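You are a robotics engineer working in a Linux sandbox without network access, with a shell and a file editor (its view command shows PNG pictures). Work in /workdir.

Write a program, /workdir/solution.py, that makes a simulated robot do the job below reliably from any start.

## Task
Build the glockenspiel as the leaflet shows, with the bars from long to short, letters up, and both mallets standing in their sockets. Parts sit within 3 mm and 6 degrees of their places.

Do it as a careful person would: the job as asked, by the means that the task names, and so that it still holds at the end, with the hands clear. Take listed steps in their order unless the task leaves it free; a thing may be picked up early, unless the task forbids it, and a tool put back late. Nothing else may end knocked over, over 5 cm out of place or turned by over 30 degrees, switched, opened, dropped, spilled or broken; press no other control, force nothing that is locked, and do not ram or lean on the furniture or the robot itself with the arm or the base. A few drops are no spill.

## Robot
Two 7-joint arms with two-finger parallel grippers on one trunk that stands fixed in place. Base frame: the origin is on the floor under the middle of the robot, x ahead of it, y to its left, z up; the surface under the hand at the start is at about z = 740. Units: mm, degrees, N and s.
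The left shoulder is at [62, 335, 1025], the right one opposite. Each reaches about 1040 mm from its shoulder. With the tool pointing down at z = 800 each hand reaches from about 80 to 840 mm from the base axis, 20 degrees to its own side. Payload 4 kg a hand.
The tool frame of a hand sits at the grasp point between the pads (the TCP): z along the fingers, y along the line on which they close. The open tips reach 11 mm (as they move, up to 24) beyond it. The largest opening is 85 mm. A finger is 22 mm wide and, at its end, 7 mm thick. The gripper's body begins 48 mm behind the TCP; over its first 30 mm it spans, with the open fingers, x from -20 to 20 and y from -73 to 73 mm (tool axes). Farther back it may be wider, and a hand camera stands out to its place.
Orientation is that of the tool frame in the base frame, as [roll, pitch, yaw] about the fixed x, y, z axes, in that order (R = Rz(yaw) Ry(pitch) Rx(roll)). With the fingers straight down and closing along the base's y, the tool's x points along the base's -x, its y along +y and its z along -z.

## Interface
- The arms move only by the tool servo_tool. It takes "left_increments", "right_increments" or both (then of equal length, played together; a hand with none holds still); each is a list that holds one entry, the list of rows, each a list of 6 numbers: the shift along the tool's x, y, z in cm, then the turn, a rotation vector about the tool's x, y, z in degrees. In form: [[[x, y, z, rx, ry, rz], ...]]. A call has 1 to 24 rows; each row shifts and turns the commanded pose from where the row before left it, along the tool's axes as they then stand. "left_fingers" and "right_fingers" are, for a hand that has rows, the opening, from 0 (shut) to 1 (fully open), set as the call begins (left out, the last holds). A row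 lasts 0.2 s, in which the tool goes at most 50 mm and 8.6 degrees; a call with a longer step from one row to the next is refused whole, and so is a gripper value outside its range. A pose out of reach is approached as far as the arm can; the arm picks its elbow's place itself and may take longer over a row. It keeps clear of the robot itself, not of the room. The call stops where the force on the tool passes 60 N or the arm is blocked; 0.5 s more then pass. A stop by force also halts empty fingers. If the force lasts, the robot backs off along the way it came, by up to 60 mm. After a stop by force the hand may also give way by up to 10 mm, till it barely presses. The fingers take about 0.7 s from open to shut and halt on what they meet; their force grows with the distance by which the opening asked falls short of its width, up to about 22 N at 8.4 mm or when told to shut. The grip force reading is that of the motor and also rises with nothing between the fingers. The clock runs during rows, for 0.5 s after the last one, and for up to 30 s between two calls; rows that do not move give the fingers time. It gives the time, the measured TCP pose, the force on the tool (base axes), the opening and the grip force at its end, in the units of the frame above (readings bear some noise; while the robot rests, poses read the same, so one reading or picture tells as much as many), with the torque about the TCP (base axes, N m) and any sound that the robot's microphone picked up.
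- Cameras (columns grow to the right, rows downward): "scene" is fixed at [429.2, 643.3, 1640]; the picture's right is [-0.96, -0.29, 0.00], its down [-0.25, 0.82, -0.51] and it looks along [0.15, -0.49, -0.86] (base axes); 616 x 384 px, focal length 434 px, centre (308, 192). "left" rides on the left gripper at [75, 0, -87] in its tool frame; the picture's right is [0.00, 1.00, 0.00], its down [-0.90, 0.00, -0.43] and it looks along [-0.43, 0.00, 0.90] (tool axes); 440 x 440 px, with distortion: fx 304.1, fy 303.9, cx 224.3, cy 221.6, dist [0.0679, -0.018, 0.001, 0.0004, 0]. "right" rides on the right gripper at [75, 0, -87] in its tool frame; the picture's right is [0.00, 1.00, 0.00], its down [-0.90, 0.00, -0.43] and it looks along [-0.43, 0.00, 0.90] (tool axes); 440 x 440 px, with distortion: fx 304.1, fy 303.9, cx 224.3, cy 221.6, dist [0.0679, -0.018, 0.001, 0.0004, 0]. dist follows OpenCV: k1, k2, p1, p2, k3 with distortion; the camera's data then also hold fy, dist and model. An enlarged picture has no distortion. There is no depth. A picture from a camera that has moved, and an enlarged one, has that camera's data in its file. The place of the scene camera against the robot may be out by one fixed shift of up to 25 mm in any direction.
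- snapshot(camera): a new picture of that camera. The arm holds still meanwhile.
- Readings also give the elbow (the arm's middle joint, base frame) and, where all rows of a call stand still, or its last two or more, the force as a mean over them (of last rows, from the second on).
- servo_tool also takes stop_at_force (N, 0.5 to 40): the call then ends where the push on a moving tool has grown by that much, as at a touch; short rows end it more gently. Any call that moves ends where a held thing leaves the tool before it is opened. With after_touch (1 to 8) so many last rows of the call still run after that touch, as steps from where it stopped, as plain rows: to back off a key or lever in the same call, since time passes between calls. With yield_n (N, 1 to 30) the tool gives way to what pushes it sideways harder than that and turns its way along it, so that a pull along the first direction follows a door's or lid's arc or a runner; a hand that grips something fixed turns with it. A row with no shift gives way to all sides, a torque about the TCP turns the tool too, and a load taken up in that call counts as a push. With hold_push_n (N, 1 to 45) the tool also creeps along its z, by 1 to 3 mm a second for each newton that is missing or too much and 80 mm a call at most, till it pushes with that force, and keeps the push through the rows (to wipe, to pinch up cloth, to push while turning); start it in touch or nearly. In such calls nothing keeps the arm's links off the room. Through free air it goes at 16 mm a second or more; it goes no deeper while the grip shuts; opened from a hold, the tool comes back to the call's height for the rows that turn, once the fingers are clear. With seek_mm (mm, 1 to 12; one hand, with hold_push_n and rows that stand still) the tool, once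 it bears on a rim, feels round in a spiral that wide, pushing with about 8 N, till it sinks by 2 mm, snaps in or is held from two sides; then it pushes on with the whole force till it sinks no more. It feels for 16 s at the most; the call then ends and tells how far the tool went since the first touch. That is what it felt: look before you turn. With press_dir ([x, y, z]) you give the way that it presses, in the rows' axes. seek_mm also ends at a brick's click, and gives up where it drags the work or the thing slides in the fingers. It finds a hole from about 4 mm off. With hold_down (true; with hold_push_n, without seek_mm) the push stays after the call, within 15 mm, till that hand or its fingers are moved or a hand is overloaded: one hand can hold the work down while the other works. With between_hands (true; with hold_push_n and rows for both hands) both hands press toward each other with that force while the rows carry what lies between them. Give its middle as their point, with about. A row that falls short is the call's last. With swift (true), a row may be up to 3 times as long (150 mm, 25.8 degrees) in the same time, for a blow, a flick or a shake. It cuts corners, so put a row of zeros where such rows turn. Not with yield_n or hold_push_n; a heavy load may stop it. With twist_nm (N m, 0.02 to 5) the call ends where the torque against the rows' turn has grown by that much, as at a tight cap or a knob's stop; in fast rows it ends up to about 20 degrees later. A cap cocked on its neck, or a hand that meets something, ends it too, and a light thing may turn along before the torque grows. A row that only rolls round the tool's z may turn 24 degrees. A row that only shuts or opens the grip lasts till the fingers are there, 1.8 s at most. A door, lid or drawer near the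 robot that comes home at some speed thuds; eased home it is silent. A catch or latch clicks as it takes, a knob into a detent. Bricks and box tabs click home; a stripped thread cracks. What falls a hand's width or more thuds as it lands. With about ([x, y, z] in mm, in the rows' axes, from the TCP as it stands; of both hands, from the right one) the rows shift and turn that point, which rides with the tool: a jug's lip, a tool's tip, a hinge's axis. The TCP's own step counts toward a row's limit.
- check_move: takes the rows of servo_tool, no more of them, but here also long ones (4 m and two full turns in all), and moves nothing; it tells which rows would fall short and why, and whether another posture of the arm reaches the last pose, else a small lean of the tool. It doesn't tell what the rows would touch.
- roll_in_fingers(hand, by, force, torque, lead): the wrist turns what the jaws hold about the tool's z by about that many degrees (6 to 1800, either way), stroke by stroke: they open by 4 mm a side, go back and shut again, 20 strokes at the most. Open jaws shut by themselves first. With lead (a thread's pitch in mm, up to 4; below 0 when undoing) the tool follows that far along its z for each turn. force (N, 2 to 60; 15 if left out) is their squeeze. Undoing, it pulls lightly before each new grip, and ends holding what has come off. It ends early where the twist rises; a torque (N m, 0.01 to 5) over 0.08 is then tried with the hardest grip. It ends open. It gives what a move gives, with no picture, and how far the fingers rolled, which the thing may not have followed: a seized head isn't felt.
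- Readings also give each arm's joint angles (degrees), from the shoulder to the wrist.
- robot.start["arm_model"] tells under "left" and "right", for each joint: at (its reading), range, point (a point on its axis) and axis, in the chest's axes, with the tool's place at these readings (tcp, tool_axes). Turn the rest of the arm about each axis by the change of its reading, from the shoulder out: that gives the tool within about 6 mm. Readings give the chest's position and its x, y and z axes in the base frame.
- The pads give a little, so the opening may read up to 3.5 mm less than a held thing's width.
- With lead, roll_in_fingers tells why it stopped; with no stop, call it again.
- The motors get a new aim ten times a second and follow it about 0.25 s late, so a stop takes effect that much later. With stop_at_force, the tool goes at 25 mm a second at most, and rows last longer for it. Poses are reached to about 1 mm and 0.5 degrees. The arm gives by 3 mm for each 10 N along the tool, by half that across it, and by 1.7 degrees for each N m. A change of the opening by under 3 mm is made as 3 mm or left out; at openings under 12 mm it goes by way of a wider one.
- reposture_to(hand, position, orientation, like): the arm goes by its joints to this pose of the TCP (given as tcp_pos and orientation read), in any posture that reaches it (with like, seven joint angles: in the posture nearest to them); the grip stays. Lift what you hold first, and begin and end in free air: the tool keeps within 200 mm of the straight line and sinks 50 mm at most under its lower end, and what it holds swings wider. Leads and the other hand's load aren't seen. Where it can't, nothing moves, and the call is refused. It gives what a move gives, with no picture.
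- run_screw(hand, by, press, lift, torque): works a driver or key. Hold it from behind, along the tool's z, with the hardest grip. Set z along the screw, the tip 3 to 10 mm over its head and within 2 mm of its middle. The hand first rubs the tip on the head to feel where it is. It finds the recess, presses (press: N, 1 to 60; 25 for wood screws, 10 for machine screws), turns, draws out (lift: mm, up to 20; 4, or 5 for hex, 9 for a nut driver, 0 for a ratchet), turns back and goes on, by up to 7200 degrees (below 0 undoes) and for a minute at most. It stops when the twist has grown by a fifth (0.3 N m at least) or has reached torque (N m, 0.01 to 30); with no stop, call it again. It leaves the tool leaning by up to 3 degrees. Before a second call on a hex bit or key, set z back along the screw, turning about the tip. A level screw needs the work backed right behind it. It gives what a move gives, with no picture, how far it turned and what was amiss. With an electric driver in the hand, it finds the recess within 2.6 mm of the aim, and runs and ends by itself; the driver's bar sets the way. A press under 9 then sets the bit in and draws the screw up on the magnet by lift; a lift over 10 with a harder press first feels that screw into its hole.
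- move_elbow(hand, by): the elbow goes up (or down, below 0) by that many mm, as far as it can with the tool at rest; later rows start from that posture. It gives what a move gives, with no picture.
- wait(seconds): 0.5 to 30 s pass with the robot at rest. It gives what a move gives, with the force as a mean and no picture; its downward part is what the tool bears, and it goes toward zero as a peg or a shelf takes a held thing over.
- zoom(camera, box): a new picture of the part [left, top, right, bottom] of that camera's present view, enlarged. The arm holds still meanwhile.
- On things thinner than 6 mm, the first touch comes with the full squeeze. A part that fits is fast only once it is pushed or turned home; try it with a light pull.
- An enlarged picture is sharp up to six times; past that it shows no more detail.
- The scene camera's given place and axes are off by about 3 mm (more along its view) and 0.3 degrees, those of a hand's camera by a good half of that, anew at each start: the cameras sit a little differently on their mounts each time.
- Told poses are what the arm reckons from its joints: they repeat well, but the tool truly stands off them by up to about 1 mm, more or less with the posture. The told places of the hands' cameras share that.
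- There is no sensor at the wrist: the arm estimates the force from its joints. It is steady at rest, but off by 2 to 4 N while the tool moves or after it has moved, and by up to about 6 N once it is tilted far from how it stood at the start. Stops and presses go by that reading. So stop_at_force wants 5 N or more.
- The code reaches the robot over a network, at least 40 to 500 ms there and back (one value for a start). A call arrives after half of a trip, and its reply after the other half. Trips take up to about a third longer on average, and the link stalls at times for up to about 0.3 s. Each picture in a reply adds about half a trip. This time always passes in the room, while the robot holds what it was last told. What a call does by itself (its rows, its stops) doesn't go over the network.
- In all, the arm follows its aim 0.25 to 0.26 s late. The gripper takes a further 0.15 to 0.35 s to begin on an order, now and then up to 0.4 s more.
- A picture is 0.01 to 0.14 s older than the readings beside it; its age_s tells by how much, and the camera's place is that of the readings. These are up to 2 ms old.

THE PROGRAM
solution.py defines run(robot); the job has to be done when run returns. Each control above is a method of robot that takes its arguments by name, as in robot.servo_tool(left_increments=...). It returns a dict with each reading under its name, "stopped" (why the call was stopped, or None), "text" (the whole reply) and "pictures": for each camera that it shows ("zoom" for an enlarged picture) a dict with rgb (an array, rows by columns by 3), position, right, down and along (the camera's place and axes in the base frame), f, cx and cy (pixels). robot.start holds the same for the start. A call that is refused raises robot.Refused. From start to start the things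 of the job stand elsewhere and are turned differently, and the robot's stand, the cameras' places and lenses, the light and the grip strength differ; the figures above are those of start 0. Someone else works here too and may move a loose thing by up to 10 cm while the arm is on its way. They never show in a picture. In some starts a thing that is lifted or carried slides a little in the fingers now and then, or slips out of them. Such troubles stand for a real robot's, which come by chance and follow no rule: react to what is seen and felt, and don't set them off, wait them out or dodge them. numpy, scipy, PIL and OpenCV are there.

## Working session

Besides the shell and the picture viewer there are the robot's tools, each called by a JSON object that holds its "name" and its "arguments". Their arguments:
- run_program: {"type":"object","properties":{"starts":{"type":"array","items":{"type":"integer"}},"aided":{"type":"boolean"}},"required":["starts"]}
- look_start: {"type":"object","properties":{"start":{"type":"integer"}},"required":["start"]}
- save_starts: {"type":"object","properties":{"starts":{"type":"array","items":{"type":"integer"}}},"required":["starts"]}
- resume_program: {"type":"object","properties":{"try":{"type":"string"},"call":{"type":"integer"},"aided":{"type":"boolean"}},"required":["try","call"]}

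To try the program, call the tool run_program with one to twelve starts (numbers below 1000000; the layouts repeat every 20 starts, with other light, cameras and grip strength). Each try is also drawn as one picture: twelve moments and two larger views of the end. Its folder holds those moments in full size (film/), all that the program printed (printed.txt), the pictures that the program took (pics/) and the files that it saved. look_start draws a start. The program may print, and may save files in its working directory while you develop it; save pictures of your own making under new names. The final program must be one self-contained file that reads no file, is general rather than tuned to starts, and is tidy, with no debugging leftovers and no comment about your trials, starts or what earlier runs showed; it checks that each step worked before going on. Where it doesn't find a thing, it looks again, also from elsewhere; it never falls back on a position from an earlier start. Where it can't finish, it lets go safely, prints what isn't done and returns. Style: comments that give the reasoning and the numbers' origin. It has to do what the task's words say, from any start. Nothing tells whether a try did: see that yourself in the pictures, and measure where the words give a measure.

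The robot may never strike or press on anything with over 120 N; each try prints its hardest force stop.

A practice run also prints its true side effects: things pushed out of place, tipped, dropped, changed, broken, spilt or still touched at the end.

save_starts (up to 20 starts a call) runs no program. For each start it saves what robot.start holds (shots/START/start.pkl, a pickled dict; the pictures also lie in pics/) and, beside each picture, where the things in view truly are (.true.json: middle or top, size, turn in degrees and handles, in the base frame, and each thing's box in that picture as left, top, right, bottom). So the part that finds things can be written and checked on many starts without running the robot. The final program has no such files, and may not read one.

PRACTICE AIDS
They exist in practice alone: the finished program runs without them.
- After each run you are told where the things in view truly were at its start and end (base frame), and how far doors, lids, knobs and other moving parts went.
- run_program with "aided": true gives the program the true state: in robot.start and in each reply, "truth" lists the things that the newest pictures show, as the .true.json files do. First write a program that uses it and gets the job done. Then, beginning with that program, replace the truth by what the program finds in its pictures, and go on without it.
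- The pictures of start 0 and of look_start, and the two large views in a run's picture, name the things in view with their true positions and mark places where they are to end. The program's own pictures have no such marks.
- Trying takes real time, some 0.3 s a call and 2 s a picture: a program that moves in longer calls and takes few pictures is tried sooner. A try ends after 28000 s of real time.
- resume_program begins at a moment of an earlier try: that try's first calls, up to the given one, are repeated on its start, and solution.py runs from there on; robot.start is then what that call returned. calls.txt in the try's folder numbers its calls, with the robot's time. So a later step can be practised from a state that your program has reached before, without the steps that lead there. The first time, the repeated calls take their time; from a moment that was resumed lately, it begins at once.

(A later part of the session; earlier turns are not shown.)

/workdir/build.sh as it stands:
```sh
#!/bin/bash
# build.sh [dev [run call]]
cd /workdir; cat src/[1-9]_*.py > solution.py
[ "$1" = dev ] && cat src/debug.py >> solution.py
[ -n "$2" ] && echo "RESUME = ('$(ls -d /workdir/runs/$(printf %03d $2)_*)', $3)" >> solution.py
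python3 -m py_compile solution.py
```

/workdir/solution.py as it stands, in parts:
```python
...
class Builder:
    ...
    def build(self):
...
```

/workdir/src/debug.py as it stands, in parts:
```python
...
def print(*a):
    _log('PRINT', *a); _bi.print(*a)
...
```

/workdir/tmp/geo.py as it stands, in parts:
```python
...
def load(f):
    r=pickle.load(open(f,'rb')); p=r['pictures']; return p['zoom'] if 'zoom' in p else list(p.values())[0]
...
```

```bash
cd /workdir && cat src/4_build.py
```

```text
# ---------------------------------------------------------------- building

TRAVEL = TABLE + 115        # TCP height at which finger tips and loads clear the tallest pins by 30 mm
ROOM = 640.0            # how far to either side the hands may go
DOWN = pose(roll=180)       # a tool that points down on a part, with its camera towards the part's x


def grasp(flip, lean, depth, along=0.0):
    """A tool pose in a part's axes.  The hand leans towards its camera by `lean`, and the lowest corner of
    its 22 mm wide finger tips lies `depth` under the part's origin."""
    sine = np.sin(np.radians(lean))
    return pose(yaw=flip) @ pose(along - 10 * sine, 0, 11 * abs(sine) - depth, pitch=lean) @ pose(z=finger_reach(15)) @ DOWN


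def lifted(tool, height):
    return raised(tool, max(0, height - tool[2, 3]))


def forward(tool, distance):
    """The tool, shifted level towards its camera's side."""
    return pose(*distance * pose(yaw=heading(tool))[:3, 0]) @ tool


def threading(part, entry, attempt):
    """A part's poses from 2.5 mm over `entry`, where it meets its pins or socket, to 4.5 mm under that.
    The chamfers catch about 1.2 mm; circling on the way down widens that.  A rail's far end would be off
    by as much for the wrist's play alone, so its ends go on one after the other: the second is lowered
    while it swings to and fro about the first."""
    radius = .8 if attempt or isinstance(part, Rail) else 0
    steps = np.linspace(0, 1, 19 if radius else 7)
    way = [pose(*radius * np.sin(np.pi * t) * pose(yaw=1080 * t)[:2, 0], 2.5 - 7 * t) @ entry for t in steps]
    if not isinstance(part, Rail):
        return way

    def swung(at, pitch, yaw=0.0):
        return at @ pose(*part.holes[0], yaw, pitch) @ pose(*-part.holes[0])

    # 1.3 degrees hold the second end 6.4 mm higher; 0.35 degrees swing it by 1.7 mm.
    return ([swung(at, 1.3) for at in way]
            + [swung(way[-1], 1.3 - 1.4 * t, .35 * np.sin(6 * np.pi * t)) for t in np.arange(1, 25) / 24])


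class Builder:
    def __init__(self, robot):
        self.arms = [Arm(robot, side) for side in ('left', 'right')]
        self.frame, self.frame_at = Frame(), None
        self.sights = [arm.picture(robot.start['pictures'][arm.side]) for arm in self.arms]     # wide views, newest first
        self.back = 0.0         # the farthest x at which a part was seen; the leaflet stands behind that
        self.active = None      # the arm at work; the other one is parked
        self.origin = None      # where the held part lay

    # ------------------------------------------------------------ getting about

    def crowding(self, tool):
        """Cost of coming near the table or the leaflet, which leans back by 25 degrees and is 280 mm tall."""
        balls, radii = apply(tool, Arm.BULK[:, :3]), Arm.BULK[:, 3]
        heights = balls[:, 2] - TABLE
        into_leaflet = (balls[:, 0] + radii - self.back - .45 * heights)[heights - radii < 280].max(initial=0)
        if (heights - radii).min() < MAT + RIBS or into_leaflet > 30 or (np.abs(balls[:, 1]) + radii).max() > ROOM:
            return np.inf
        return into_leaflet / 10

    def cost(self, arm, *tools):
        return sum(arm.strain(tool) + self.crowding(tool) for tool in tools)

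    def standing(self):
        return [self.frame_at @ at for part, at in self.frame.fitted if isinstance(part, Mallet)]

    def safe_height(self, arm):
        """TCP height at which finger tips and load clear what is on the frame."""
        carries_mallet = arm.load is not None and isinstance(arm.load[0], Mallet)
        return TRAVEL + 125 * bool(self.standing()) + 85 * carries_mallet

    def travel(self, arm, goal, opening=None):
        """Straight up, across and straight down."""
        arm.move(*(lifted(tool, self.safe_height(arm)) for tool in (arm.aim, goal)), goal, opening=opening)

    def park(self, arm, afresh=False):
        """High up before its own shoulder.  An arm that does not get there smoothly takes a new posture."""
        rest = pose(300, np.sign(arm.shoulder[1]) * 400, TABLE + 300) @ DOWN
        if not arm.bent_back:
            try:
                self.travel(arm, pose(*rest[:3, 3], yaw=arm.bearing(rest) + np.clip(arm.last_joint, -60, 60)) @ DOWN)
            except Setback:
                afresh = True
        if afresh or arm.bent_back:
            arm.reposture(rest)

    def use(self, arm):
        """Only one arm works at a time."""
        if self.active not in (None, arm):
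            self.park(self.active)
        self.active = arm

    # ------------------------------------------------------------ finding things

    def survey(self, x, y, turn=0):
        """A new wide view with (x, y) in the part of the picture that the fingers leave free."""
        options = []
        for arm in [arm for arm in self.arms if arm.load] or self.arms:
            for yaw in np.arange(0, 360, 30):
                for lean in (0, -15, -25):
                    turned = pose(x, y, TABLE + 20, yaw=yaw, pitch=lean) @ DOWN
                    tool = turned @ pose(*(-380 * unit((-.2, 0, 1)) - Arm.CAMERA))
                    cost = self.cost(arm, tool) + abs(abs(wrap(yaw)) - turn) / 30 - lean / 25 + (arm is not self.active)
                    options.append((cost, arm, tool))
        cost, arm, tool = min(options, key=lambda option: option[0])
        if np.isinf(cost):
            return []
        self.use(arm)
        self.travel(arm, tool, opening=None if arm.load else 85)
        self.sights.insert(0, arm.look())
        return self.sights[:1]

    def spot(self, pictures, shapes):
        """The best match in these pictures, as (shape, pose), leaving out what is gone or on the frame."""
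        best = .6, None
        for shape in shapes:
            for picture in pictures:
                for score, at in locate(picture, shape):
                    taken = [*picture.stale, *(self.frame_at @ seat for part, seat in self.frame.fitted if type(part) is type(shape))]
                    if score > best[0] and all(np.linalg.norm((other - at)[:3, 3]) > 15 for other in taken):
                        turned = isinstance(shape, Bar) and letter_side(picture, shape, at) < 0
                        best = score, (shape, at @ pose(yaw=180 * turned))
                if best[0] > .8:
                    return best[1]
        return best[1]

    def find(self, shapes, near=None):
        """Goes through the wide views at hand, then takes new ones: round the place where the thing
        was last known to be, and all over the table, from two sides."""
        places = [(x, y) for y in (-300, 0, 330) for x in (480, 640, 330)]
        if near is None:
            if found := self.spot(self.sights, shapes):
                return found
            places.sort(key=lambda p: sum(picture.shows(np.array([(*p, TABLE)]))[0] for picture in self.sights))
            views = []
        else:
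            places.sort(key=lambda p: np.linalg.norm(p - near[:2, 3]))
            views = [(*near[:2, 3], turn) for turn in (0, 90)]
        for view in views + [(*place, turn) for turn in (0, 90) for place in places]:
            if found := self.spot(self.survey(*view), shapes):
                self.note_extent(*found)
                return found
        raise Setback(f'the {shapes[0].name} is not to be seen')

    def find_frame(self):
        _, self.frame_at = self.find([self.frame], self.frame_at)
        self.note_extent(self.frame, self.frame_at)

    def note_extent(self, shape, at):
        for middle, half in shape.solids_at(at):
            self.back = max(self.back, middle[0, 3] + np.abs(middle[0, :3]) @ half)

    def see_load(self, arm, picture):
        """Measures how the part sits in the fingers.  It may have slid or swivelled between the pads."""
        part, held = arm.load
        at, quality = fit(picture, part, align(picture, part, arm.tool @ held, (6, 3, 3, 0, 0, 0)), (3, 2, 2, .1, 2, 1))
        if quality < .75:
            wider = fit(picture, part, align(picture, part, arm.tool @ held, (12, 0, 6, 0, 14, 0)), (4, 2, 3, .1, 4, 1))
            at, quality = max((at, quality), wider, key=lambda found: found[1])
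        if quality < .5:
            raise Setback(f'the {part.name} is not to be made out in the fingers')
        arm.load = part, np.linalg.inv(arm.tool) @ at
        return at

    def see_frame(self, arm, picture, others=()):
        """Measures the frame in this picture.  Tells whether it still stands about where it stood."""
        solids = [*others, *(arm.load[0].solids_at(arm.tool @ arm.load[1]) if arm.load else ())]
        at, quality = refine(picture, self.frame, self.frame_at, (8, 8, 0, 0, 0, 1.5), (3, 3, 2, 0, 0, 1), solids)
        if quality > .6:
            self.frame_at = at
        return quality > .6

    # ------------------------------------------------------------ choosing a grasp

    def grasps(self, part, attempt):
        """The grasps that suit a part, each with a cost: a leaning hand reaches farther but holds less well."""
        if isinstance(part, Mallet):        # leaning towards the head, the hand still slopes down once it is upright
            return [(grasp(0, lean, 9.5), abs(lean - 25) / 10) for lean in (25, 15, 5)]
        if isinstance(part, FallenRail):    # round the middle pin, 2 mm clear of the felt and 1 mm of the table
            return [(pose(0, 8 + 2 + 11) @ grasp(90, lean, -1), abs(lean - 15) / 10) for lean in (25, 15, 5, -5)]
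        leans = (0, -10, -20, -28, -35, 10, 20)
        if isinstance(part, Rail):          # the tips have to stay over the wall that the rail comes to lie on
            along = (0, 25, -25)[attempt // 2 % 3]
            return [(grasp(flip, lean, -2, along), abs(lean) / 6 + (lean > 0)) for flip in (0, 180) for lean in leans]
        return [(grasp(flip, lean, 4.5), abs(lean) / 10 + (lean > 0)) for flip in (0, 180) for lean in leans]

    def goals(self, part, seat):
        """The poses in which a part fills its seat."""
        if isinstance(part, Mallet):
            return [self.frame_at @ seat @ pose(roll=turn) for turn in range(0, 360, 15)]
        return [self.frame_at @ seat @ pose(yaw=turn) for turn in ((0, 180) if isinstance(part, Rail) else (0,))]

    def hover(self, part, tool):
        """Where the hand, on its way to a grasp, sees the whole part."""
        if isinstance(part, Bar):
            return raised(tool, 65)
        if isinstance(part, Rail):
            return forward(raised(tool, 150), 30)
        upright = pose(*tool[:3, 3], yaw=heading(tool)) @ DOWN      # leaning towards its camera, it would look past it
        return forward(raised(upright, 100), 30) if isinstance(part, Mallet) else forward(raised(upright, 170), -40)

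    def outlook(self, part, tool):
        """Where the hand, on its way to a seat, sees it past the fingers and the load."""
        if isinstance(part, Mallet):
            return forward(raised(tool, 75), -110) @ pose(y=25)
        if isinstance(part, Rail):      # over the trough, with one end of the frame in view
            towards_middle = -(np.linalg.inv(self.frame_at) @ tool)[1, 3] * self.frame_at[:3, 1]
            return pose(*towards_middle) @ forward(raised(tool, 110), 50)
        return forward(raised(tool, 38), -30)

    def placing_cost(self, arm, part, tool):
        for other in self.standing():   # a mallet that already stands has to be ahead of the fingers or beside them
            if (other - tool)[:2, 3] @ unit(tool[:2, 2]) < 5:
                return np.inf
        return self.cost(arm, tool, self.outlook(part, tool))

    def plan(self, part, at, attempt, then):
        """The arm and the grasp that take the part from `at` most easily, as (cost, arm, grasp).
        then(arm, grasp) is the cost of what follows."""
        options = [(np.inf, None, None)]
        for arm in self.arms:
            for hold, cost in self.grasps(part, attempt):
                cost += self.cost(arm, at @ hold, self.hover(part, at @ hold)) + .5 * (arm is not self.active)
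                if np.isfinite(cost):
                    options.append((cost + then(arm, hold), arm, hold))
        best = min(options, key=lambda option: option[0])
        if np.isinf(best[0]):
            raise Setback(f'the {part.name} is out of reach')
        return best

    # ------------------------------------------------------------ taking a part

    def inspect(self, arm, part, at, hold):
        """Looks from just above whether the part still lies there, and exactly how."""
        self.use(arm)
        for sight in self.sights:
            sight.stale.append(at)
        self.travel(arm, self.hover(part, at @ hold), opening=part.width + (9 if isinstance(part, FallenRail) else 14))
        picture = arm.look()
        seen, quality = refine(picture, part, at, (9, 9, 0, 0, 0, 3), (4, 4, 4, 0, 0, 2))
        if quality < .7:
            raise Setback(f'the {part.name} no longer lies where it was seen')
        too_high = seen[2, 3] - TABLE - part.rests[0]
        if abs(too_high) < 3.5:     # at its usual rest its height is known, so the difference is the camera's
            arm.mount += arm.tool[:3, :3].T @ (0, 0, -too_high)
            seen = raised(seen, -too_high)
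        if isinstance(part, Bar):
            side = letter_side(picture, part, seen)
            if not side:
                raise Setback(f'the {part.name} lies on its face')
            seen = seen @ pose(yaw=90 - 90 * side)
        return seen

    def pick(self, arm, part, at, hold):
        goal = at @ hold
        arm.move(raised(goal, 32))
        if arm.feel(raised(goal, 10), 4) or arm.feel(goal, 1.5):
            if arm.tool[2, 3] - goal[2, 3] > 7:
                raise Setback(f'something is in the way of the fingers at the {part.name}')
            arm.move(raised(arm.aim, 1.5))      # the tips go out by a millimetre as they shut
        arm.grip(0)
        if abs(arm.opening - part.width) > 2.5:
            raise Setback(f'the fingers missed the {part.name}')
        # The flat pads have centred and squared the part.
        off = offset(np.eye(4), np.linalg.inv(arm.tool) @ at @ hold)
        arm.load, self.origin = (part, nudge(off * (1, 0, 1, 0, 1, 0)) @ np.linalg.inv(hold)), at
        arm.move(raised(arm.aim, 45))
        if not isinstance(part, FallenRail):
            self.see_load(arm, arm.look())
            sideways = arm.load[1][1, 3]        # what the camera sees off centre is its own error
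            arm.mount[1] -= sideways
            arm.load = part, pose(y=-sideways) @ arm.load[1]

    def put_down(self, arm, at):
        """Lays the held part down at this pose, by feel."""
        tool = at @ np.linalg.inv(arm.load[1])
        try:
            self.travel(arm, raised(tool, 12))
            arm.feel(raised(tool, -1.5), 1.2)
        finally:
            if arm.load and arm.tool[2, 3] - tool[2, 3] < 15:
                self.release(arm)

    def stand_up(self, rail, at, attempt):
        """Takes a fallen rail by a pin and turns it by 70 degrees; let go, it settles on its base."""
        edge = pose(0, -RAIL_TOP / 2)       # of its base, on the table
        tipped = at @ edge @ pose(roll=70) @ np.linalg.inv(edge)
        _, arm, hold = self.plan(rail, at, attempt, lambda arm, hold: self.cost(arm, tipped @ hold))
        seen = self.inspect(arm, rail, at, hold)
        self.pick(arm, rail, seen, hold)
        self.put_down(arm, seen @ np.linalg.inv(at) @ tipped)

    def fetch(self, part, seat, near, attempt):
        """Finds the part and takes it in a grasp that also suits its seat."""
        shape, at = self.find([part, FallenRail()] if isinstance(part, Rail) else [part], near)
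        self.origin = at
        if shape is not part:
            self.stand_up(shape, at, attempt)
            return

        def then(arm, hold):
            return min(self.placing_cost(arm, part, goal @ hold) for goal in self.goals(part, seat))

        for _ in range(2):      # the close look may show the letter the other way round
            _, arm, hold = self.plan(part, at, attempt, then)
            seen, at = at, self.inspect(arm, part, at, hold)
            if seen[:3, 0] @ at[:3, 0] > 0:
                self.pick(arm, part, at, hold)
                return

    # ------------------------------------------------------------ putting it on

    def exact_goal(self, arm, picture, part, goal):
        """A bar goes by the pins themselves, as each rail has a third of a millimetre of play on its dowels."""
        if not isinstance(part, Bar):
            return goal
        solids = [*part.solids_at(arm.tool @ arm.load[1]), *self.frame.solids_at(self.frame_at)]
        pins = []
        for rail, seat in self.frame.fitted[:2]:
            at, _ = fit(picture, rail, self.frame_at @ seat, (.3, .3, .05, 0, 0, .06), solids)
            pins.append(apply(at, (Rail.pins[part.index], 0, FELT_TOP)))
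        x, y, _ = pins[0] - pins[1]
        return pose(*np.mean(pins, 0), yaw=np.degrees(np.arctan2(y, x)))

    def insert(self, arm, part, seat, attempt):
        """Carries the part to its seat and threads it on.  Tells whether it went on; if not, it is still held."""
        costs = [self.placing_cost(arm, part, goal @ np.linalg.inv(arm.load[1])) for goal in self.goals(part, seat)]
        if np.isinf(min(costs)):
            raise Setback(f'the {part.name} cannot be put on as it is held')
        choice = int(np.argmin(costs))
        self.travel(arm, self.outlook(part, self.goals(part, seat)[choice] @ np.linalg.inv(arm.load[1])))
        picture = arm.look()
        self.see_load(arm, picture)
        if not self.see_frame(arm, picture):
            self.find_frame()
            return False
        goal = self.exact_goal(arm, picture, part, self.goals(part, seat)[choice])
        held = arm.load[1]
        hold = np.linalg.inv(held)
        # Heights over the seat: where the part meets its pins or socket, how far down it is sent, how far it has to get.
        if isinstance(part, Mallet):
            points, entry, end, needed = part.tip[None], SOCKET_DEPTH, -12, 12
        elif isinstance(part, Rail):        # a rail that is let go before it is down may jam aslant
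            points, entry, end, needed = part.holes, DOWEL_TOP - WALL_TOP, -3.5, 3
        else:       # the bars lie 4.5 mm apart, so the finger tips have to stay over the neighbour's top
            corners = apply(goal @ hold, [(x, 0, finger_reach(BAR_WIDTH)) for x in (-11, 11)])
            under = goal[2, 3] - corners[:, 2].min()
            points, entry = part.holes, PIN_TOP - FELT_TOP
            end, needed = under + BAR_THICK + .5 if part.index else .5, entry - 3
        way = [at @ hold for at in threading(part, raised(goal, entry), attempt)]
        arm.move(raised(way[0], 28), raised(way[0], 7))
        trim = arm.creep(way[0], apply(held, points[:1] if isinstance(part, Rail) else points))
        if not arm.follow([trim @ tool for tool in way[1:]], 9):
            arm.feel(trim @ raised(goal, end) @ hold, 1.2, 9)
        arm.check_load()
        error = apply(self.see_load(arm, arm.look()), points) - apply(goal, points)
        if (error[:, 2] < needed).all() and np.linalg.norm(error[:, :2], axis=1).max() < 3:
            return True
        arm.move(raised(arm.aim, 45))
        return False

    def release(self, arm):
        """Opens just enough and draws the fingers back along their own line."""
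        part, arm.load = arm.load[0], None
        arm.grip(part.width + 10)
        arm.move(arm.aim @ pose(z=-55 if isinstance(part, Mallet) else -25))

    def seated(self, arm, part, seat, view):
        """Looks from this pose whether the part lies on its seat."""
        arm.move(view, opening=60)
        picture = arm.look()
        if not self.see_frame(arm, picture, part.solids_at(self.frame_at @ seat)):
            return False
        wanted = self.frame_at @ seat
        at, quality = fit(picture, part, wanted, (2, 2, 2, 2, 2, 1), self.frame.solids_at(self.frame_at))
        points = [part.tip, part.head] if isinstance(part, Mallet) else part.holes
        return quality > .6 and np.linalg.norm(apply(at, points) - apply(wanted, points), axis=1).max() < 4.5

    def put_on(self, part, seat):
        """Tells whether the part got onto its seat."""
        near = None
        for attempt in range(8):
            try:
                self.fetch(part, seat, near, attempt)
                arm = self.active
                if arm.load:
                    if not any(self.insert(arm, part, seat, k) for k in range(4)):
                        raise Setback(f'the {part.name} does not go on')
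                    view, self.origin = self.outlook(part, arm.aim), self.frame_at @ seat
                    self.release(arm)
                    if self.seated(arm, part, seat, view) or self.seated(arm, part, seat, raised(view, 30) @ pose(y=20)):
                        self.frame.fitted.append((part, seat))
                        return True
                    raise Setback(f'the {part.name} does not sit right')
            except Setback as setback:
                print(setback)
                self.clear_up(setback)
            near = self.origin
        return False

    def clear_up(self, setback):
        """After a setback: lays back what is still held, and gets the hand up and out of the way."""
        arm = self.active
        try:
            if arm and arm.load:
                self.put_down(arm, self.origin)
            elif arm and arm.opening < 25:
                arm.grip(arm.opening + 10)
            if arm:
                arm.move(lifted(arm.aim, self.safe_height(arm)))
        except Setback as another:
            print(another)
            self.park(arm, afresh=True)

    def build(self):
        for arm in self.arms:
            self.park(arm)
        for picture in self.sights:
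            for shape in (Rail(), Bar(0), Bar(4), Bar(6)):
                for _, at in locate(picture, shape, 2):
                    self.note_extent(shape, at)
        self.find_frame()
        steps = ([(Rail(), seat) for seat in Rail.seats] + [(Bar(k), Bar(k).seat) for k in range(11)]
                 + [(Mallet(), pose(x, y, SOCKET_TOP - SOCKET_DEPTH - Mallet.tip[0], pitch=-90)) for x, y in SOCKETS])
        for part, seat in steps[len(self.frame.fitted):]:
            if not self.put_on(part, seat):
                break
        if self.active:
            self.park(self.active)
        left = [part.name for part, _ in steps[len(self.frame.fitted):]]
        print('Not put on: ' + ', '.join(left) if left else 'The glockenspiel is built.')


def run(robot):
    Builder(robot).build()
```

```bash
cd /workdir && cat tmp/pl.py && cat tmp/sm.sh && cat tmp/t1.py && ls runs && cat tmp/ov.py tmp/gb.py && nproc
```

```text
# offline: plan costs for all parts in all layouts
import pickle,json,sys
exec(open('/workdir/solution.py').read().split('# ================= dev')[0])
class R: pass
for i in map(int,sys.argv[1:]):
    r=R(); r.start=pickle.load(open(f'/workdir/shots/{i}/start.pkl','rb'));b=Builder(r)
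    T=json.load(open(f'shots/{i}/pics/000_scene.true.json'))['things']
    get=lambda k:[t for t in T if k in t['name']]
    f=get('frame')[0];yaw=f['yaw_deg'] if 'yaw_deg' in f else f['turn']
    b.frame_at=pose(*f['centre'][:2],740,yaw=yaw)@pose(y=-22.6);b.note_extent(b.frame,b.frame_at)
    items=[(Rail(),pose(*t['centre'][:2],754,yaw=t.get('yaw_deg',t.get('turn'))),s) for t,s in zip(get('pin rail'),Rail.seats)]
    for k in range(11):
        t=[t for t in get('chime bar') if t['size'][1]==Bar(k).length][0];items.append((Bar(k),pose(*t['centre'][:2],754,yaw=t.get('yaw_deg',t.get('turn'))+90),Bar(k).seat))
    for t,(x,y) in zip(get('wooden mallet'),SOCKETS): items.append((Mallet(),pose(*t['centre'][:2],757,yaw=t.get('yaw_deg',t.get('turn'))+90)@pose(12.8),pose(x,y,SOCKET_TOP-SOCKET_DEPTH+100,pitch=-90)))
    for p,at,s in items: b.note_extent(p,at)
    out=[]
    for p,at,s in items:
        try:
            c,arm,hold=b.plan(p,at,0,lambda arm,hold:min(b.placing_cost(arm,p,g@hold) for g in b.goals(p,s)));b.active=arm
            out.append('%s%.0f/%d'%(arm.side[0],c,round(np.degrees(np.arcsin(-hold[0,2]*np.sign(hold[0,0]))))))
            if isinstance(p,Mallet):
                g=min(b.goals(p,s),key=lambda g:b.placing_cost(arm,p,g@hold));out[-1]+='h%d'%heading(g@hold)
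        except Setback: out.append('INF')
        b.frame.fitted.append((p,s))
    print(i,round(yaw),' '.join(out))
#!/bin/bash
# sm.sh run start from to width: compact log of one start
d=/workdir/runs/$(printf %03d $1)_start$2; awk -v a=${3:-0} -v b=${4:-99999} '$1+0>=a && $1+0<=b' $d/log.txt | grep -v -e ' locate ' -e '>> see_load' -e STATE | cut -c1-${5:-200}
exec(open('/workdir/tmp/dv.py').read())
for i in map(int,sys.argv[1:]):
    T=json.load(open(f'shots/{i}/pics/000_scene.true.json'))['things'];t0=time.time();out=[]
    for h in('left','right'):
        pic=startpic(i,h)
        for sh in ([Bar(k) for k in range(11) if k!=2] if h=='left' else [Frame(),Rail(),FallenRail(),Mallet(),Bar(2)]):
            res=locate(pic,sh)
            tt=[t for t in T if (t['size'][1]==sh.length if isinstance(sh,Bar) else sh.name.split()[-1] in t['name'])]
            c={Bar:(0,0,2),Rail:(0,0,14.5),Frame:(0,22.6,23),Mallet:(-12.8,0,0),FallenRail:(0,8.5,7)}[type(sh)]
            s=type(sh).__name__[:2]+str(getattr(sh,'index',''))+':'
            for q,at in res:
                e=min((apply(at,c)-t['centre'] for t in tt),key=np.linalg.norm)
                s+=' %.2f/%.0f'%(q,np.linalg.norm(e))
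                if isinstance(sh,Bar): s+='+-0'[[1,-1,0].index(letter_side(pic,sh,at)*np.sign(at[0,0]))]
            out.append(s)
    print(i,'%.0fs'%(time.time()-t0),' | '.join(out),flush=True)
002_start1
003_start0
004_start12
005_start12
006_start12
007_start12
008_start12
009_start12
010_start12
011_start12
012_start0
012_start2
012_start3
012_start5
012_start6
012_start8
# ov.py rundir scale cols n n n : overlay the fits of those looks
exec(open('/workdir/tmp/dv.py').read())
def getpic(d,n):
    p=Picture.__new__(Picture);p.__dict__=pickle.load(open('%s/p%03d.pkl'%(d,n),'rb'));p.rgb=np.float32(p.rgb);p.hsv=cv2.cvtColor(cv2.GaussianBlur(p.rgb,(0,0),.7),cv2.COLOR_RGB2HSV);return p
def mk(d):
    s=globals()[d[0]](*([d[1]] if d[1] is not None else []))
    if d[0]=='Frame': s.fitted=[(mk(p),a) for p,a in d[2]]
    return s
def rundir(k): return glob.glob('/workdir/runs/%03d_start%s'%(int(k.split('/')[0]),(k.split('/')+['*'])[1]))[0]
if __name__=='__main__' and sys.argv[0].endswith('ov.py'):
    d=rundir(sys.argv[1]);sc=float(sys.argv[2]);cols=int(sys.argv[3]);F=pickle.load(open(d+'/fits.pkl','rb'));ims=[]
    for n in map(int,sys.argv[4:]):
        p=getpic(d,n);im=overlay(p,[],sc);best={}
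        for f in F:
            if f[0]==n and f[1]!='exact_goal' and (f[1]!='locate' or f[5]>.5): best[(f[1],f[2][0],f[2][1],tuple(np.round(f[4][:2,3]/30)) if f[1]=='locate' else 0)]=f
        for f in best.values():
            for u in p.edges(mk(f[2]),f[4],f[6])[1]: cv2.circle(im,tuple(int(x) for x in np.round((u+.5)*sc-.5)),0 if sc<1.9 else 1,(0,255,0) if f[1]!='see_load' else (255,0,255),-1)
        cv2.putText(im,str(n),(3,20),0,.7,(0,255,255),2);ims.append(im)
    while len(ims)%cols: ims.append(im*0)
    cv2.imwrite('/workdir/tmp/a.png',np.vstack([np.hstack(ims[k:k+cols]) for k in range(0,len(ims),cols)]))
# gb.py run scale cols n.. : refit with current code, colour good/bad points
import sys
exec(open('/workdir/tmp/ov.py').read().split("if __name__")[0])
def goodbad(p,shape,at,solids):
    pts,uv,normal,mix=p.edges(shape,at,solids)
    ticks=np.arange(-3,3.01,.25)
    prof=cv2.remap(cv2.GaussianBlur(p.rgb,(0,0),.6),np.float32(uv[:,None]+normal[:,None]*ticks[:,None]),None,cv2.INTER_CUBIC)
    st,ticks=contrast(prof[:,:-8]-prof[:,8:],mix[:,None]),ticks[4:-4]
    return uv,st.max(1)>.025,np.abs(ticks[st.argmax(1)])<.9
d=rundir(sys.argv[1]);sc=float(sys.argv[2]);cols=int(sys.argv[3]);F=pickle.load(open(d+'/fits.pkl','rb'));ims=[]
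for arg in sys.argv[4:]:
    n,who=(arg.split(':')+['see_frame'])[:2];n=int(n)
    p=getpic(d,n);im=overlay(p,[],sc)
    fs=[f for f in F if f[0]==n and f[1]==who]
    if fs:
        f=max(fs,key=lambda f:f[5]);sh=mk(f[2]);at,q=_fit0([p],sh,f[3],f[7],f[6]) if '_fit0' in globals() else fit(p,sh,f[3],f[7],f[6])
        print(n,who,'old %.2f new %.2f'%(f[5],q),np.round(offset(f[4],at),2))
        for u,a,b in zip(*goodbad(p,sh,at,f[6])): cv2.circle(im,tuple(int(x) for x in np.round((u+.5)*sc-.5)),1,(0,255,0) if a and b else (255,128,0) if a else (255,0,255),-1)
    cv2.putText(im,str(n),(3,20),0,.7,(0,255,255),2);ims.append(im)
while len(ims)%cols: ims.append(im*0)
cv2.imwrite('/workdir/tmp/a.png',np.vstack([np.hstack(ims[k:k+cols]) for k in range(0,len(ims),cols)]))
2
```

View /workdir/start0/pics/000_scene.png

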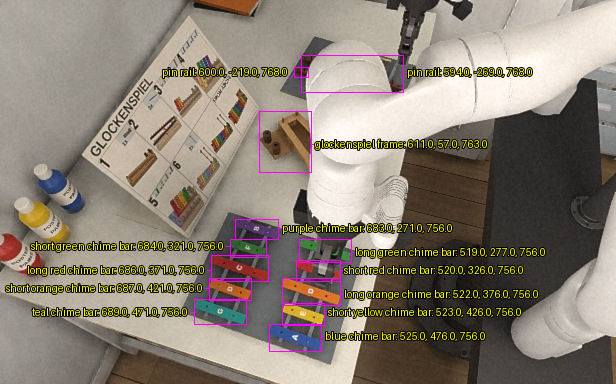

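```bash
cd /workdir && python3 - <<'E'
import json
T=json.load(open('shots/0/pics/000_scene.true.json'))['things']
for t in T: print(t)
E
cat tmp/dv.py
```

```text
{'name': 'glockenspiel frame', 'centre': [611.0, 57.0, 763.0], 'size': [306.0, 143.0, 47.0], 'yaw': -40.0, 'tilt': 0, 'foot_top_z': [740.0, 787.0], 'box': [259, 111, 311, 172]}
{'name': 'pin rail', 'centre': [600.0, -219.0, 768.0], 'size': [306.0, 14.0, 29.0], 'yaw': -7.0, 'tilt': 0, 'foot_top_z': [754.0, 783.0], 'box': [294, 67, 308, 77]}
{'name': 'pin rail', 'centre': [594.0, -269.0, 768.0], 'size': [306.0, 14.0, 29.0], 'yaw': -7.0, 'tilt': 0, 'foot_top_z': [754.0, 783.0], 'box': [301, 55, 403, 92]}
{'name': 'long red chime bar', 'centre': [686.0, 371.0, 756.0], 'size': [20.0, 130.0, 4.0], 'yaw': -92.0, 'tilt': 0, 'foot_top_z': [754.0, 758.0], 'box': [211, 255, 268, 281]}
{'name': 'long orange chime bar', 'centre': [522.0, 376.0, 756.0], 'size': [20.0, 125.0, 4.0], 'yaw': -92.0, 'tilt': 0, 'foot_top_z': [754.0, 758.0], 'box': [282, 278, 340, 305]}
{'name': 'long yellow chime bar', 'centre': [525.0, -157.0, 756.0], 'size': [20.0, 120.0, 4.0], 'yaw': -97.0, 'tilt': 0, 'foot_top_z': [754.0, 758.0]}
{'name': 'long green chime bar', 'centre': [519.0, 277.0, 756.0], 'size': [20.0, 115.0, 4.0], 'yaw': -92.0, 'tilt': 0, 'foot_top_z': [754.0, 758.0], 'box': [299, 239, 351, 262]}
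{'name': 'teal chime bar', 'centre': [689.0, 471.0, 756.0], 'size': [20.0, 110.0, 4.0], 'yaw': -92.0, 'tilt': 0, 'foot_top_z': [754.0, 758.0], 'box': [194, 299, 246, 324]}
{'name': 'blue chime bar', 'centre': [525.0, 476.0, 756.0], 'size': [20.0, 105.0, 4.0], 'yaw': -92.0, 'tilt': 0, 'foot_top_z': [754.0, 758.0], 'box': [269, 324, 321, 351]}
{'name': 'purple chime bar', 'centre': [683.0, 271.0, 756.0], 'size': [20.0, 100.0, 4.0], 'yaw': -92.0, 'tilt': 0, 'foot_top_z': [754.0, 758.0], 'box': [235, 219, 278, 239]}
{'name': 'short red chime bar', 'centre': [520.0, 326.0, 756.0], 'size': [20.0, 95.0, 4.0], 'yaw': -92.0, 'tilt': 0, 'foot_top_z': [754.0, 758.0], 'box': [296, 260, 340, 281]}
{'name': 'short orange chime bar', 'centre': [687.0, 421.0, 756.0], 'size': [20.0, 90.0, 4.0], 'yaw': -92.0, 'tilt': 0, 'foot_top_z': [754.0, 758.0], 'box': [209, 278, 251, 300]}
{'name': 'short yellow chime bar', 'centre': [523.0, 426.0, 756.0], 'size': [20.0, 85.0, 4.0], 'yaw': -92.0, 'tilt': 0, 'foot_top_z': [754.0, 758.0], 'box': [282, 303, 324, 325]}
{'name': 'short green chime bar', 'centre': [684.0, 321.0, 756.0], 'size': [20.0, 80.0, 4.0], 'yaw': -92.0, 'tilt': 0, 'foot_top_z': [754.0, 758.0], 'box': [230, 239, 266, 257]}
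{'name': 'wooden mallet', 'centre': [586.0, -321.0, 757.0], 'size': [19.0, 19.0, 175.0], 'yaw': -97.0, 'tilt': 90, 'foot_top_z': [746.0, 768.0]}
{'name': 'wooden mallet', 'centre': [580.0, -366.0, 757.0], 'size': [19.0, 19.0, 175.0], 'yaw': -97.0, 'tilt': 90, 'foot_top_z': [746.0, 768.0]}
import pickle,json,time,sys,glob
exec(open('/workdir/src/1_parts.py').read()+open('/workdir/src/2_vision.py').read())
def toolpose(s,h):
    r,p,y=s[h+'_orientation']; return pose(*s[h+'_tcp_pos'],yaw=y,pitch=p,roll=r)
def startpic(i,h):
    s=pickle.load(open(f'/workdir/shots/{i}/start.pkl','rb'));p=s['pictures'][h]
    return Picture(p,white_point(p['rgb']),gripper_solids(toolpose(s,h),s[h+'_width']))
def overlay(pic,items,scale=2,solids=()):
    im=cv2.resize(np.uint8(np.clip(pic.rgb[:,:,::-1]*255,0,255)),None,fx=scale,fy=scale,interpolation=cv2.INTER_CUBIC)
    for sh,at in items:
        for u in pic.edges(sh,at,solids)[1]: cv2.circle(im,tuple(int(x) for x in np.round((u+.5)*scale-.5)),0 if scale<2 else 1,(0,255,0),-1)
    return im
```

```bash
cd /workdir && sed -i "s/yaw=f\['yaw_deg'\] if 'yaw_deg' in f else f\['turn'\]/yaw=f['yaw']/; s/t.get('yaw_deg',t.get('turn'))/t['yaw']/g" tmp/pl.py && ./build.sh dev && time python3 tmp/pl.py $(seq 0 19)
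```

```text
0 -40 r0/0 r0/0 l0/0 l0/0 l0/0 l0/0 l0/0 l0/0 l0/0 l0/0 l0/0 l5/0 INF r1/25h-25 r0/25h79
1 -24 r0/0 r0/0 l0/0 l0/0 r0/0 r0/0 l0/0 l0/0 l0/0 r2/-10 l7/10 r4/-35 r4/-35 r0/25h95 r0/25h81
2 103 r0/0 r0/0 l4/10 l2/0 l0/0 l0/0 l0/0 l0/0 l0/0 l0/0 l1/0 l1/0 l1/0 r0/25h117 r0/25h-32
3 90 r0/0 r0/0 l2/0 l2/0 l0/0 l2/0 l2/0 l3/0 l3/0 l4/0 l3/0 l4/0 l4/0 r0/25h119 r0/25h-15
4 4 r0/0 r0/0 l1/0 l0/0 r0/0 r0/0 l2/0 l2/10 r3/-28 r1/-10 l13/-10 l9/-28 r6/-35 r0/25h93 r1/25h79
5 55 r0/0 r0/0 l5/0 l6/0 l0/0 r2/-10 l4/0 l3/0 l5/0 l6/0 l5/0 l5/0 l4/0 r0/25h115 r0/25h-20
6 14 r0/0 r0/0 l2/0 l2/0 l0/0 l1/0 l0/0 l1/0 l0/0 l1/0 l0/0 l1/0 l0/0 r1/25h-16 r0/25h103
7 -36 r1/0 r0/0 l0/0 l0/0 r1/0 r0/0 l0/0 l0/0 l0/0 l0/0 l0/0 l2/0 r4/-28 r0/25h98 r0/25h98
8 77 r0/0 r0/0 l3/0 l3/0 l0/0 r3/-28 l4/0 l3/0 l4/0 l5/0 l4/0 l4/0 l6/0 r0/25h-13 r0/25h-13
9 179 r1/0 r1/0 l0/0 r0/0 l0/0 r0/0 l0/0 l2/10 l0/0 r0/0 l0/0 l2/10 l0/0 r0/25h103 r0/25h103
10 96 r1/0 r0/0 l4/10 r0/0 l0/0 r0/0 l0/0 l1/0 l0/0 r0/0 l1/0 l2/0 l1/0 r0/25h110 r0/25h-39
11 120 r0/0 r0/0 l0/0 l1/0 l0/0 r1/0 l0/0 l1/0 l0/0 l1/0 l0/0 l1/0 l0/0 r0/25h134 r0/25h-30
12 -2 r0/0 r0/0 l1/0 l1/0 r1/0 r0/0 l0/0 l1/0 l0/0 r0/0 l1/0 l2/10 r2/-20 r0/25h102 r0/25h87
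13 -121 r2/0 r1/0 l0/0 r0/0 l0/0 r0/0 l1/0 l2/10 l0/0 r1/0 l1/0 r2/-10 l0/0 r0/25h-46 r0/25h-46
14 -169 r2/-10 r2/-10 l6/-20 l6/-10 l4/-35 l2/-10 l0/0 l0/0 l0/0 l0/0 l0/0 l0/0 l0/0 r2/15h-49 r1/15h-49
15 -180 r0/0 r0/0 l2/-10 l1/0 l1/0 l0/0 l0/0 l0/0 l0/0 l0/0 l0/0 l0/0 l0/0 r0/25h-60 r0/25h-45
16 -154 r0/0 r0/0 l0/0 l1/0 l0/0 l0/0 l0/0 l1/0 l0/0 r0/0 l0/0 l1/0 l0/0 r0/25h-64 r0/25h-49
17 1 l0/0 r1/0 l0/0 l1/0 l0/0 r0/0 l0/0 l1/0 l0/0 l2/0 l0/0 l1/0 l0/0 r0/25h-29 r1/25h90
18 -180 r1/0 r0/0 l0/0 r0/0 l0/0 r0/0 l0/0 l1/0 l0/0 r0/0 l0/0 l1/0 l0/0 r0/25h-45 r0/25h-29
19 151 r0/0 r0/0 INF r3/0 r1/0 r0/0 l1/0 l0/0 l0/0 l0/0 l0/0 l0/0 l0/0 r0/25h-59 r0/25h-44
real	0m5.510s
user	0m5.295s
sys	0m0.170s
```

```bash
cd /workdir && time python3 tmp/t1.py 0 2 3 4 7 11 14 17 18 19 2>&1 | cut -c1-420
```

```text
0 20s Ba0: 0.98/2+ | Ba1: 1.00/2+ | Ba3: 1.00/3+ | Ba4: 0.93/2+ | Ba5: 1.00/2+ | Ba6: 0.83/3+ | Ba7: 1.00/2+ | Ba8: 0.82/3+ | Ba9: 1.00/1+ | Ba10: 0.86/3+ | Fr: 0.91/2 | Ra: 0.83/3 | Fa: | Ma: 0.80/3 0.70/3 | Ba2: 1.00/3+
2 19s Ba0: 1.00/2+ | Ba1: 1.00/1+ | Ba3: 1.00/1+ | Ba4: 1.00/4+ | Ba5: 1.00/1+ | Ba6: 0.96/2+ | Ba7: 1.00/1+ | Ba8: 1.00/2+ | Ba9: 1.00/1+ | Ba10: 0.92/2+ | Fr: 0.56/1 | Ra: 0.93/1 0.83/0 0.57/103 | Fa: | Ma: 0.75/2 | Ba2: 0.94/1+ 0.67/66-
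3 19s Ba0: 1.00/3+ | Ba1: 1.00/3+ | Ba3: 1.00/3+ | Ba4: 1.00/4+ | Ba5: 1.00/4+ | Ba6: 1.00/2+ | Ba7: 1.00/3+ | Ba8: 1.00/3+ | Ba9: 1.00/4+ | Ba10: 1.00/3+ | Fr: 0.69/3 | Ra: 0.81/3 | Fa: | Ma: 0.93/4 0.69/4 | Ba2: 1.00/3+
4 18s Ba0: 0.91/4+ | Ba1: 1.00/4+ | Ba3: 1.00/3+ | Ba4: | Ba5: 0.98/4+ | Ba6: 0.89/2+ | Ba7: 1.00/3+ | Ba8: 0.89/3+ | Ba9: 1.00/4+ | Ba10: 0.92/3+ | Fr: 0.88/4 | Ra: 0.87/3 0.80/2 | Fa: | Ma: 0.84/4 | Ba2: 1.00/2+
7 19s Ba0: 1.00/5+ | Ba1: 1.00/4+ | Ba3: 1.00/4+ | Ba4: 1.00/5+ | Ba5: 1.00/5+ | Ba6: 0.86/5+ | Ba7: 1.00/4+ | Ba8: 1.00/5+ | Ba9: 1.00/4+ | Ba10: 0.97/5+ | Fr: 0.93/2 | Ra: 0.97/2 0.94/3 0.51/97 | Fa: | Ma: 0.67/13 | Ba2: 0.98/2+
11 19s Ba0: 1.00/2+ | Ba1: 0.90/2+ | Ba3: | Ba4: 1.00/3+ | Ba5: 0.93/2+ 0.52/560 | Ba6: 1.00/2+ | Ba7: 0.86/1+ | Ba8: 1.00/3+ | Ba9: 0.98/2+ | Ba10: 1.00/2+ | Fr: 0.58/3 | Ra: 0.86/3 0.80/3 | Fa: | Ma: 0.66/4 | Ba2: 0.89/3+ 0.60/660
14 19s Ba0: 0.89/3+ | Ba1: 1.00/3+ | Ba3: 0.99/3+ | Ba4: 0.92/3+ | Ba5: 1.00/4+ | Ba6: 0.94/3+ | Ba7: 1.00/3+ | Ba8: 0.92/3+ | Ba9: 1.00/2+ | Ba10: 0.89/2+ | Fr: 0.71/3 | Ra: 0.73/3 | Fa: | Ma: 0.46/5 | Ba2: 0.97/3+
17 19s Ba0: 1.00/2+ | Ba1: 0.71/11+ | Ba3: | Ba4: 1.00/3+ | Ba5: 0.79/2+ | Ba6: 1.00/2+ | Ba7: | Ba8: 1.00/2+ | Ba9: 0.78/2+ | Ba10: 1.00/1+ | Fr: 0.62/3 | Ra: 0.88/2 0.78/1 | Fa: | Ma: 0.62/3 | Ba2: 0.96/1+
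18 19s Ba0: 1.00/4+ 0.56/1910 | Ba1: | Ba3: 0.77/3+ | Ba4: 1.00/2+ | Ba5: | Ba6: 1.00/3+ | Ba7: 0.77/4+ | Ba8: 1.00/4+ 0.67/1580 | Ba9: 0.74/3+ | Ba10: 1.00/3+ 0.61/1580 | Fr: 0.81/5 | Ra: 0.75/4 | Fa: | Ma: | Ba2:
19 18s Ba0: 0.89/4+ | Ba1: 1.00/3+ | Ba3: 1.00/3+ | Ba4: 0.94/2+ | Ba5: 1.00/1+ | Ba6: 0.96/3+ | Ba7: 1.00/3+ | Ba8: 0.94/3+ | Ba9: 1.00/3+ | Ba10: 0.88/3+ | Fr: | Ra: 0.88/5 0.87/5 | Fa: | Ma: 0.93/3 0.67/5 | Ba2: 1.00/4+
real	3m9.019s
user	3m1.872s
sys	0m1.469s
```

```bash
cd /workdir && cat > build.sh <<'E'
#!/bin/bash
# build.sh [dev [run start call]]
cd /workdir; cat src/[1-9]_*.py > solution.py
[ "$1" = dev ] && cat src/debug.py >> solution.py
[ -n "$2" ] && echo "RESUME = ('/workdir/runs/$(printf %03d $2)_start$3', $4)" >> solution.py
python3 -m py_compile solution.py
E
./build.sh dev
```

```text
(no output)
```

{"name": "run_program", "arguments": {"starts": [12,14,3]}}

```text
start 12: the program ran to its end; ended at 1327 s after 725 calls; force stops 0; side effects: none; picture: runs/013_start12/film.png
truly, at the start (base frame, mm): glockenspiel frame middle [501.0, -58.0, 763.0], turned -2.0 degrees; pin rail middle [516.0, -313.0, 768.0], turned 3.0 degrees; pin rail middle [519.0, -363.0, 768.0], turned 3.0 degrees; long red chime bar middle [570.0, 260.0, 756.0], turned -93.0 degrees; long orange chime bar middle [406.0, 268.0, 756.0], turned -93.0 degrees; long yellow chime bar middle [431.0, -265.0, 756.0], turned -87.0 degrees; long green chime bar middle [401.0, 169.0, 756.0], turned -93.0 degrees; teal chime bar middle [575.0, 360.0, 756.0], turned -93.0 degrees; blue chime bar middle [411.0, 368.0, 756.0], turned -93.0 degrees; purple chime bar middle [565.0, 160.0, 756.0], turned -93.0 degrees; short red chime bar middle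 [404.0, 219.0, 756.0], turned -93.0 degrees; short orange chime bar middle [573.0, 310.0, 756.0], turned -93.0 degrees; short yellow chime bar middle [409.0, 318.0, 756.0], turned -93.0 degrees; short green chime bar middle [568.0, 210.0, 756.0], turned -93.0 degrees; wooden mallet middle [519.0, -415.0, 757.0], turned -87.0 degrees; wooden mallet middle [522.0, -460.0, 757.0], turned -87.0 degrees
truly, at the end (base frame, mm): glockenspiel frame middle [502.0, -57.0, 763.0], turned -2.0 degrees; pin rail middle [502.0, -51.0, 784.0], turned -5.0 degrees; pin rail middle [500.0, -109.0, 784.0], turned 2.0 degrees; long red chime bar middle [378.0, -77.0, 786.0], turned -2.0 degrees; long orange chime bar middle [402.0, -77.0, 786.0], turned -2.0 degrees; long yellow chime bar middle [428.0, -78.0, 786.0], turned -2.0 degrees; long green chime bar middle [451.0, -78.0, 786.0], turned -2.0 degrees; teal chime bar middle [476.0, -79.0, 786.0], turned -2.0 degrees; blue chime bar middle [500.0, -80.0, 786.0], turned -2.0 degrees; purple chime bar middle [526.0, -81.0, 786.0], turned -2.0 degrees; short red chime bar middle [550.0, -81.0, 786.0], turned -2.0 degrees; short orange chime bar middle [574.0, -82.0, 786.0], turned -2.0 degrees; short yellow chime bar middle [598.0, -82.0, 786.0], turned -2.0 degrees; short green chime bar middle [623.0, -83.0, 786.0], turned -1.0 degrees; wooden mallet middle [519.0, -415.0, 757.0], turned -87.0 degrees; wooden mallet middle [526.0, -460.0, 757.0], turned -86.0 degrees
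the mallet does not go on
the mallet does not go on
the mallet does not go on
the mallet does not go on
the mallet does not go on
the mallet does not go on
the mallet does not go on
the mallet does not go on
Not put on: mallet, mallet

start 14: the program ran to its end; ended at 1061 s after 343 calls; force stops 0; side effects: none; picture: runs/013_start14/film.png
truly, at the start (base frame, mm): glockenspiel frame middle [633.0, -32.0, 763.0], turned -169.0 degrees; pin rail middle [629.0, -211.0, 747.0], turned 3.0 degrees; pin rail middle [629.0, -360.0, 768.0], turned 4.0 degrees; long red chime bar middle [687.0, 265.0, 756.0], turned -90.0 degrees; long orange chime bar middle [523.0, 265.0, 756.0], turned -90.0 degrees; long yellow chime bar middle [540.0, -263.0, 756.0], turned -86.0 degrees; long green chime bar middle [523.0, 165.0, 756.0], turned -90.0 degrees; teal chime bar middle [687.0, 365.0, 756.0], turned -90.0 degrees; blue chime bar middle [523.0, 365.0, 756.0], turned -90.0 degrees; purple chime bar middle [687.0, 165.0, 756.0], turned -90.0 degrees; short red chime bar middle [523.0, 215.0, 756.0], turned -90.0 degrees; short orange chime bar middle [687.0, 315.0, 756.0], turned -90.0 degrees; short yellow chime bar middle [523.0, 315.0, 756.0], turned -90.0 degrees; short green chime bar middle [687.0, 215.0, 756.0], turned -90.0 degrees; wooden mallet middle [630.0, -412.0, 757.0], turned -86.0 degrees; wooden mallet middle [633.0, -457.0, 757.0], turned -86.0 degrees
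truly, at the end (base frame, mm): glockenspiel frame middle [631.0, -34.0, 763.0], turned -169.0 degrees; pin rail middle [590.0, -171.0, 747.0], turned 9.0 degrees; pin rail middle [633.0, -41.0, 796.0], turned 8.0 degrees; long red chime bar middle [687.0, 265.0, 756.0], turned -90.0 degrees; long orange chime bar middle [523.0, 265.0, 756.0], turned -90.0 degrees; long yellow chime bar middle [539.0, -263.0, 756.0], turned -86.0 degrees; long green chime bar middle [523.0, 165.0, 756.0], turned -90.0 degrees; teal chime bar middle [687.0, 365.0, 756.0], turned -90.0 degrees; blue chime bar middle [523.0, 365.0, 756.0], turned -90.0 degrees; purple chime bar middle [687.0, 165.0, 756.0], turned -90.0 degrees; short red chime bar middle [523.0, 215.0, 756.0], turned -90.0 degrees; short orange chime bar middle [687.0, 315.0, 756.0], turned -90.0 degrees; short yellow chime bar middle [523.0, 315.0, 756.0], turned -90.0 degrees; short green chime bar middle [687.0, 215.0, 756.0], turned -90.0 degrees; wooden mallet middle [630.0, -413.0, 757.0], turned -86.0 degrees; wooden mallet middle [633.0, -458.0, 757.0], turned -86.0 degrees
the pin rail does not sit right
the pin rail does not sit right
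the fingers missed the fallen pin rail
the fingers missed the fallen pin rail
the left arm fell short of a pose: out of reach
the left arm fell short of a pose: out of reach
the left arm fell short of a pose: out of reach
the left arm fell short of a pose: out of reach
the fingers missed the fallen pin rail
the pin rail is not to be seen
the pin rail is not to be seen
Not put on: pin rail, 130 mm red bar, 125 mm orange bar, 120 mm yellow bar, 115 mm green bar, 110 mm teal bar, 105 mm blue bar, 100 mm purple bar, 95 mm red bar, 90 mm orange bar, 85 mm yellow bar, 80 mm green bar, mallet, mallet

start 3: the program ran to its end; ended at 843 s after 466 calls; force stops 0; side effects: none; picture: runs/013_start3/film.png
truly, at the start (base frame, mm): glockenspiel frame middle [555.0, 53.0, 763.0], turned 90.0 degrees; pin rail middle [505.0, -218.0, 768.0], turned 0.0 degrees; pin rail middle [505.0, -268.0, 768.0], turned 0.0 degrees; long red chime bar middle [587.0, 362.0, 756.0], turned -91.0 degrees; long orange chime bar middle [423.0, 364.0, 756.0], turned -91.0 degrees; long yellow chime bar middle [423.0, -165.0, 756.0], turned -90.0 degrees; long green chime bar middle [422.0, 264.0, 756.0], turned -91.0 degrees; teal chime bar middle [589.0, 462.0, 756.0], turned -91.0 degrees; blue chime bar middle [425.0, 464.0, 756.0], turned -91.0 degrees; purple chime bar middle [586.0, 262.0, 756.0], turned -91.0 degrees; short red chime bar middle [423.0, 314.0, 756.0], turned -91.0 degrees; short orange chime bar middle [588.0, 412.0, 756.0], turned -91.0 degrees; short yellow chime bar middle [424.0, 414.0, 756.0], turned -91.0 degrees; short green chime bar middle [587.0, 312.0, 756.0], turned -91.0 degrees; wooden mallet middle [502.0, -321.0, 757.0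], turned -90.0 degrees; wooden mallet middle [502.0, -366.0, 757.0], turned -90.0 degrees
truly, at the end (base frame, mm): glockenspiel frame middle [556.0, 53.0, 763.0], turned 89.0 degrees; pin rail middle [608.0, 52.0, 784.0], turned -88.0 degrees; pin rail middle [550.0, 53.0, 784.0], turned -94.0 degrees; long red chime bar middle [577.0, -71.0, 786.0], turned 89.0 degrees; long orange chime bar middle [577.0, -46.0, 786.0], turned 89.0 degrees; long yellow chime bar middle [579.0, -21.0, 786.0], turned 89.0 degrees; long green chime bar middle [578.0, 4.0, 786.0], turned 90.0 degrees; teal chime bar middle [579.0, 28.0, 786.0], turned 89.0 degrees; blue chime bar middle [579.0, 53.0, 786.0], turned 89.0 degrees; purple chime bar middle [580.0, 77.0, 786.0], turned 90.0 degrees; short red chime bar middle [580.0, 101.0, 786.0], turned 89.0 degrees; short orange chime bar middle [580.0, 125.0, 786.0], turned 89.0 degrees; short yellow chime bar middle [581.0, 151.0, 786.0], turned 89.0 degrees; short green chime bar middle [581.0, 175.0, 786.0], turned 89.0 degrees; wooden mallet middle [502.0, 141.0, 834.0], turned 41.0 degrees; wooden mallet middle [556.0, -366.0, 757.0], turned -91.0 degrees
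the right arm fell short of a pose: out of reach
the right arm fell short of a pose: out of reach
the right arm fell short of a pose: out of reach
the mallet is not to be made out in the fingers
the fingers missed the mallet
the fingers missed the mallet
the fingers missed the mallet
the fingers missed the mallet
Not put on: mallet
```

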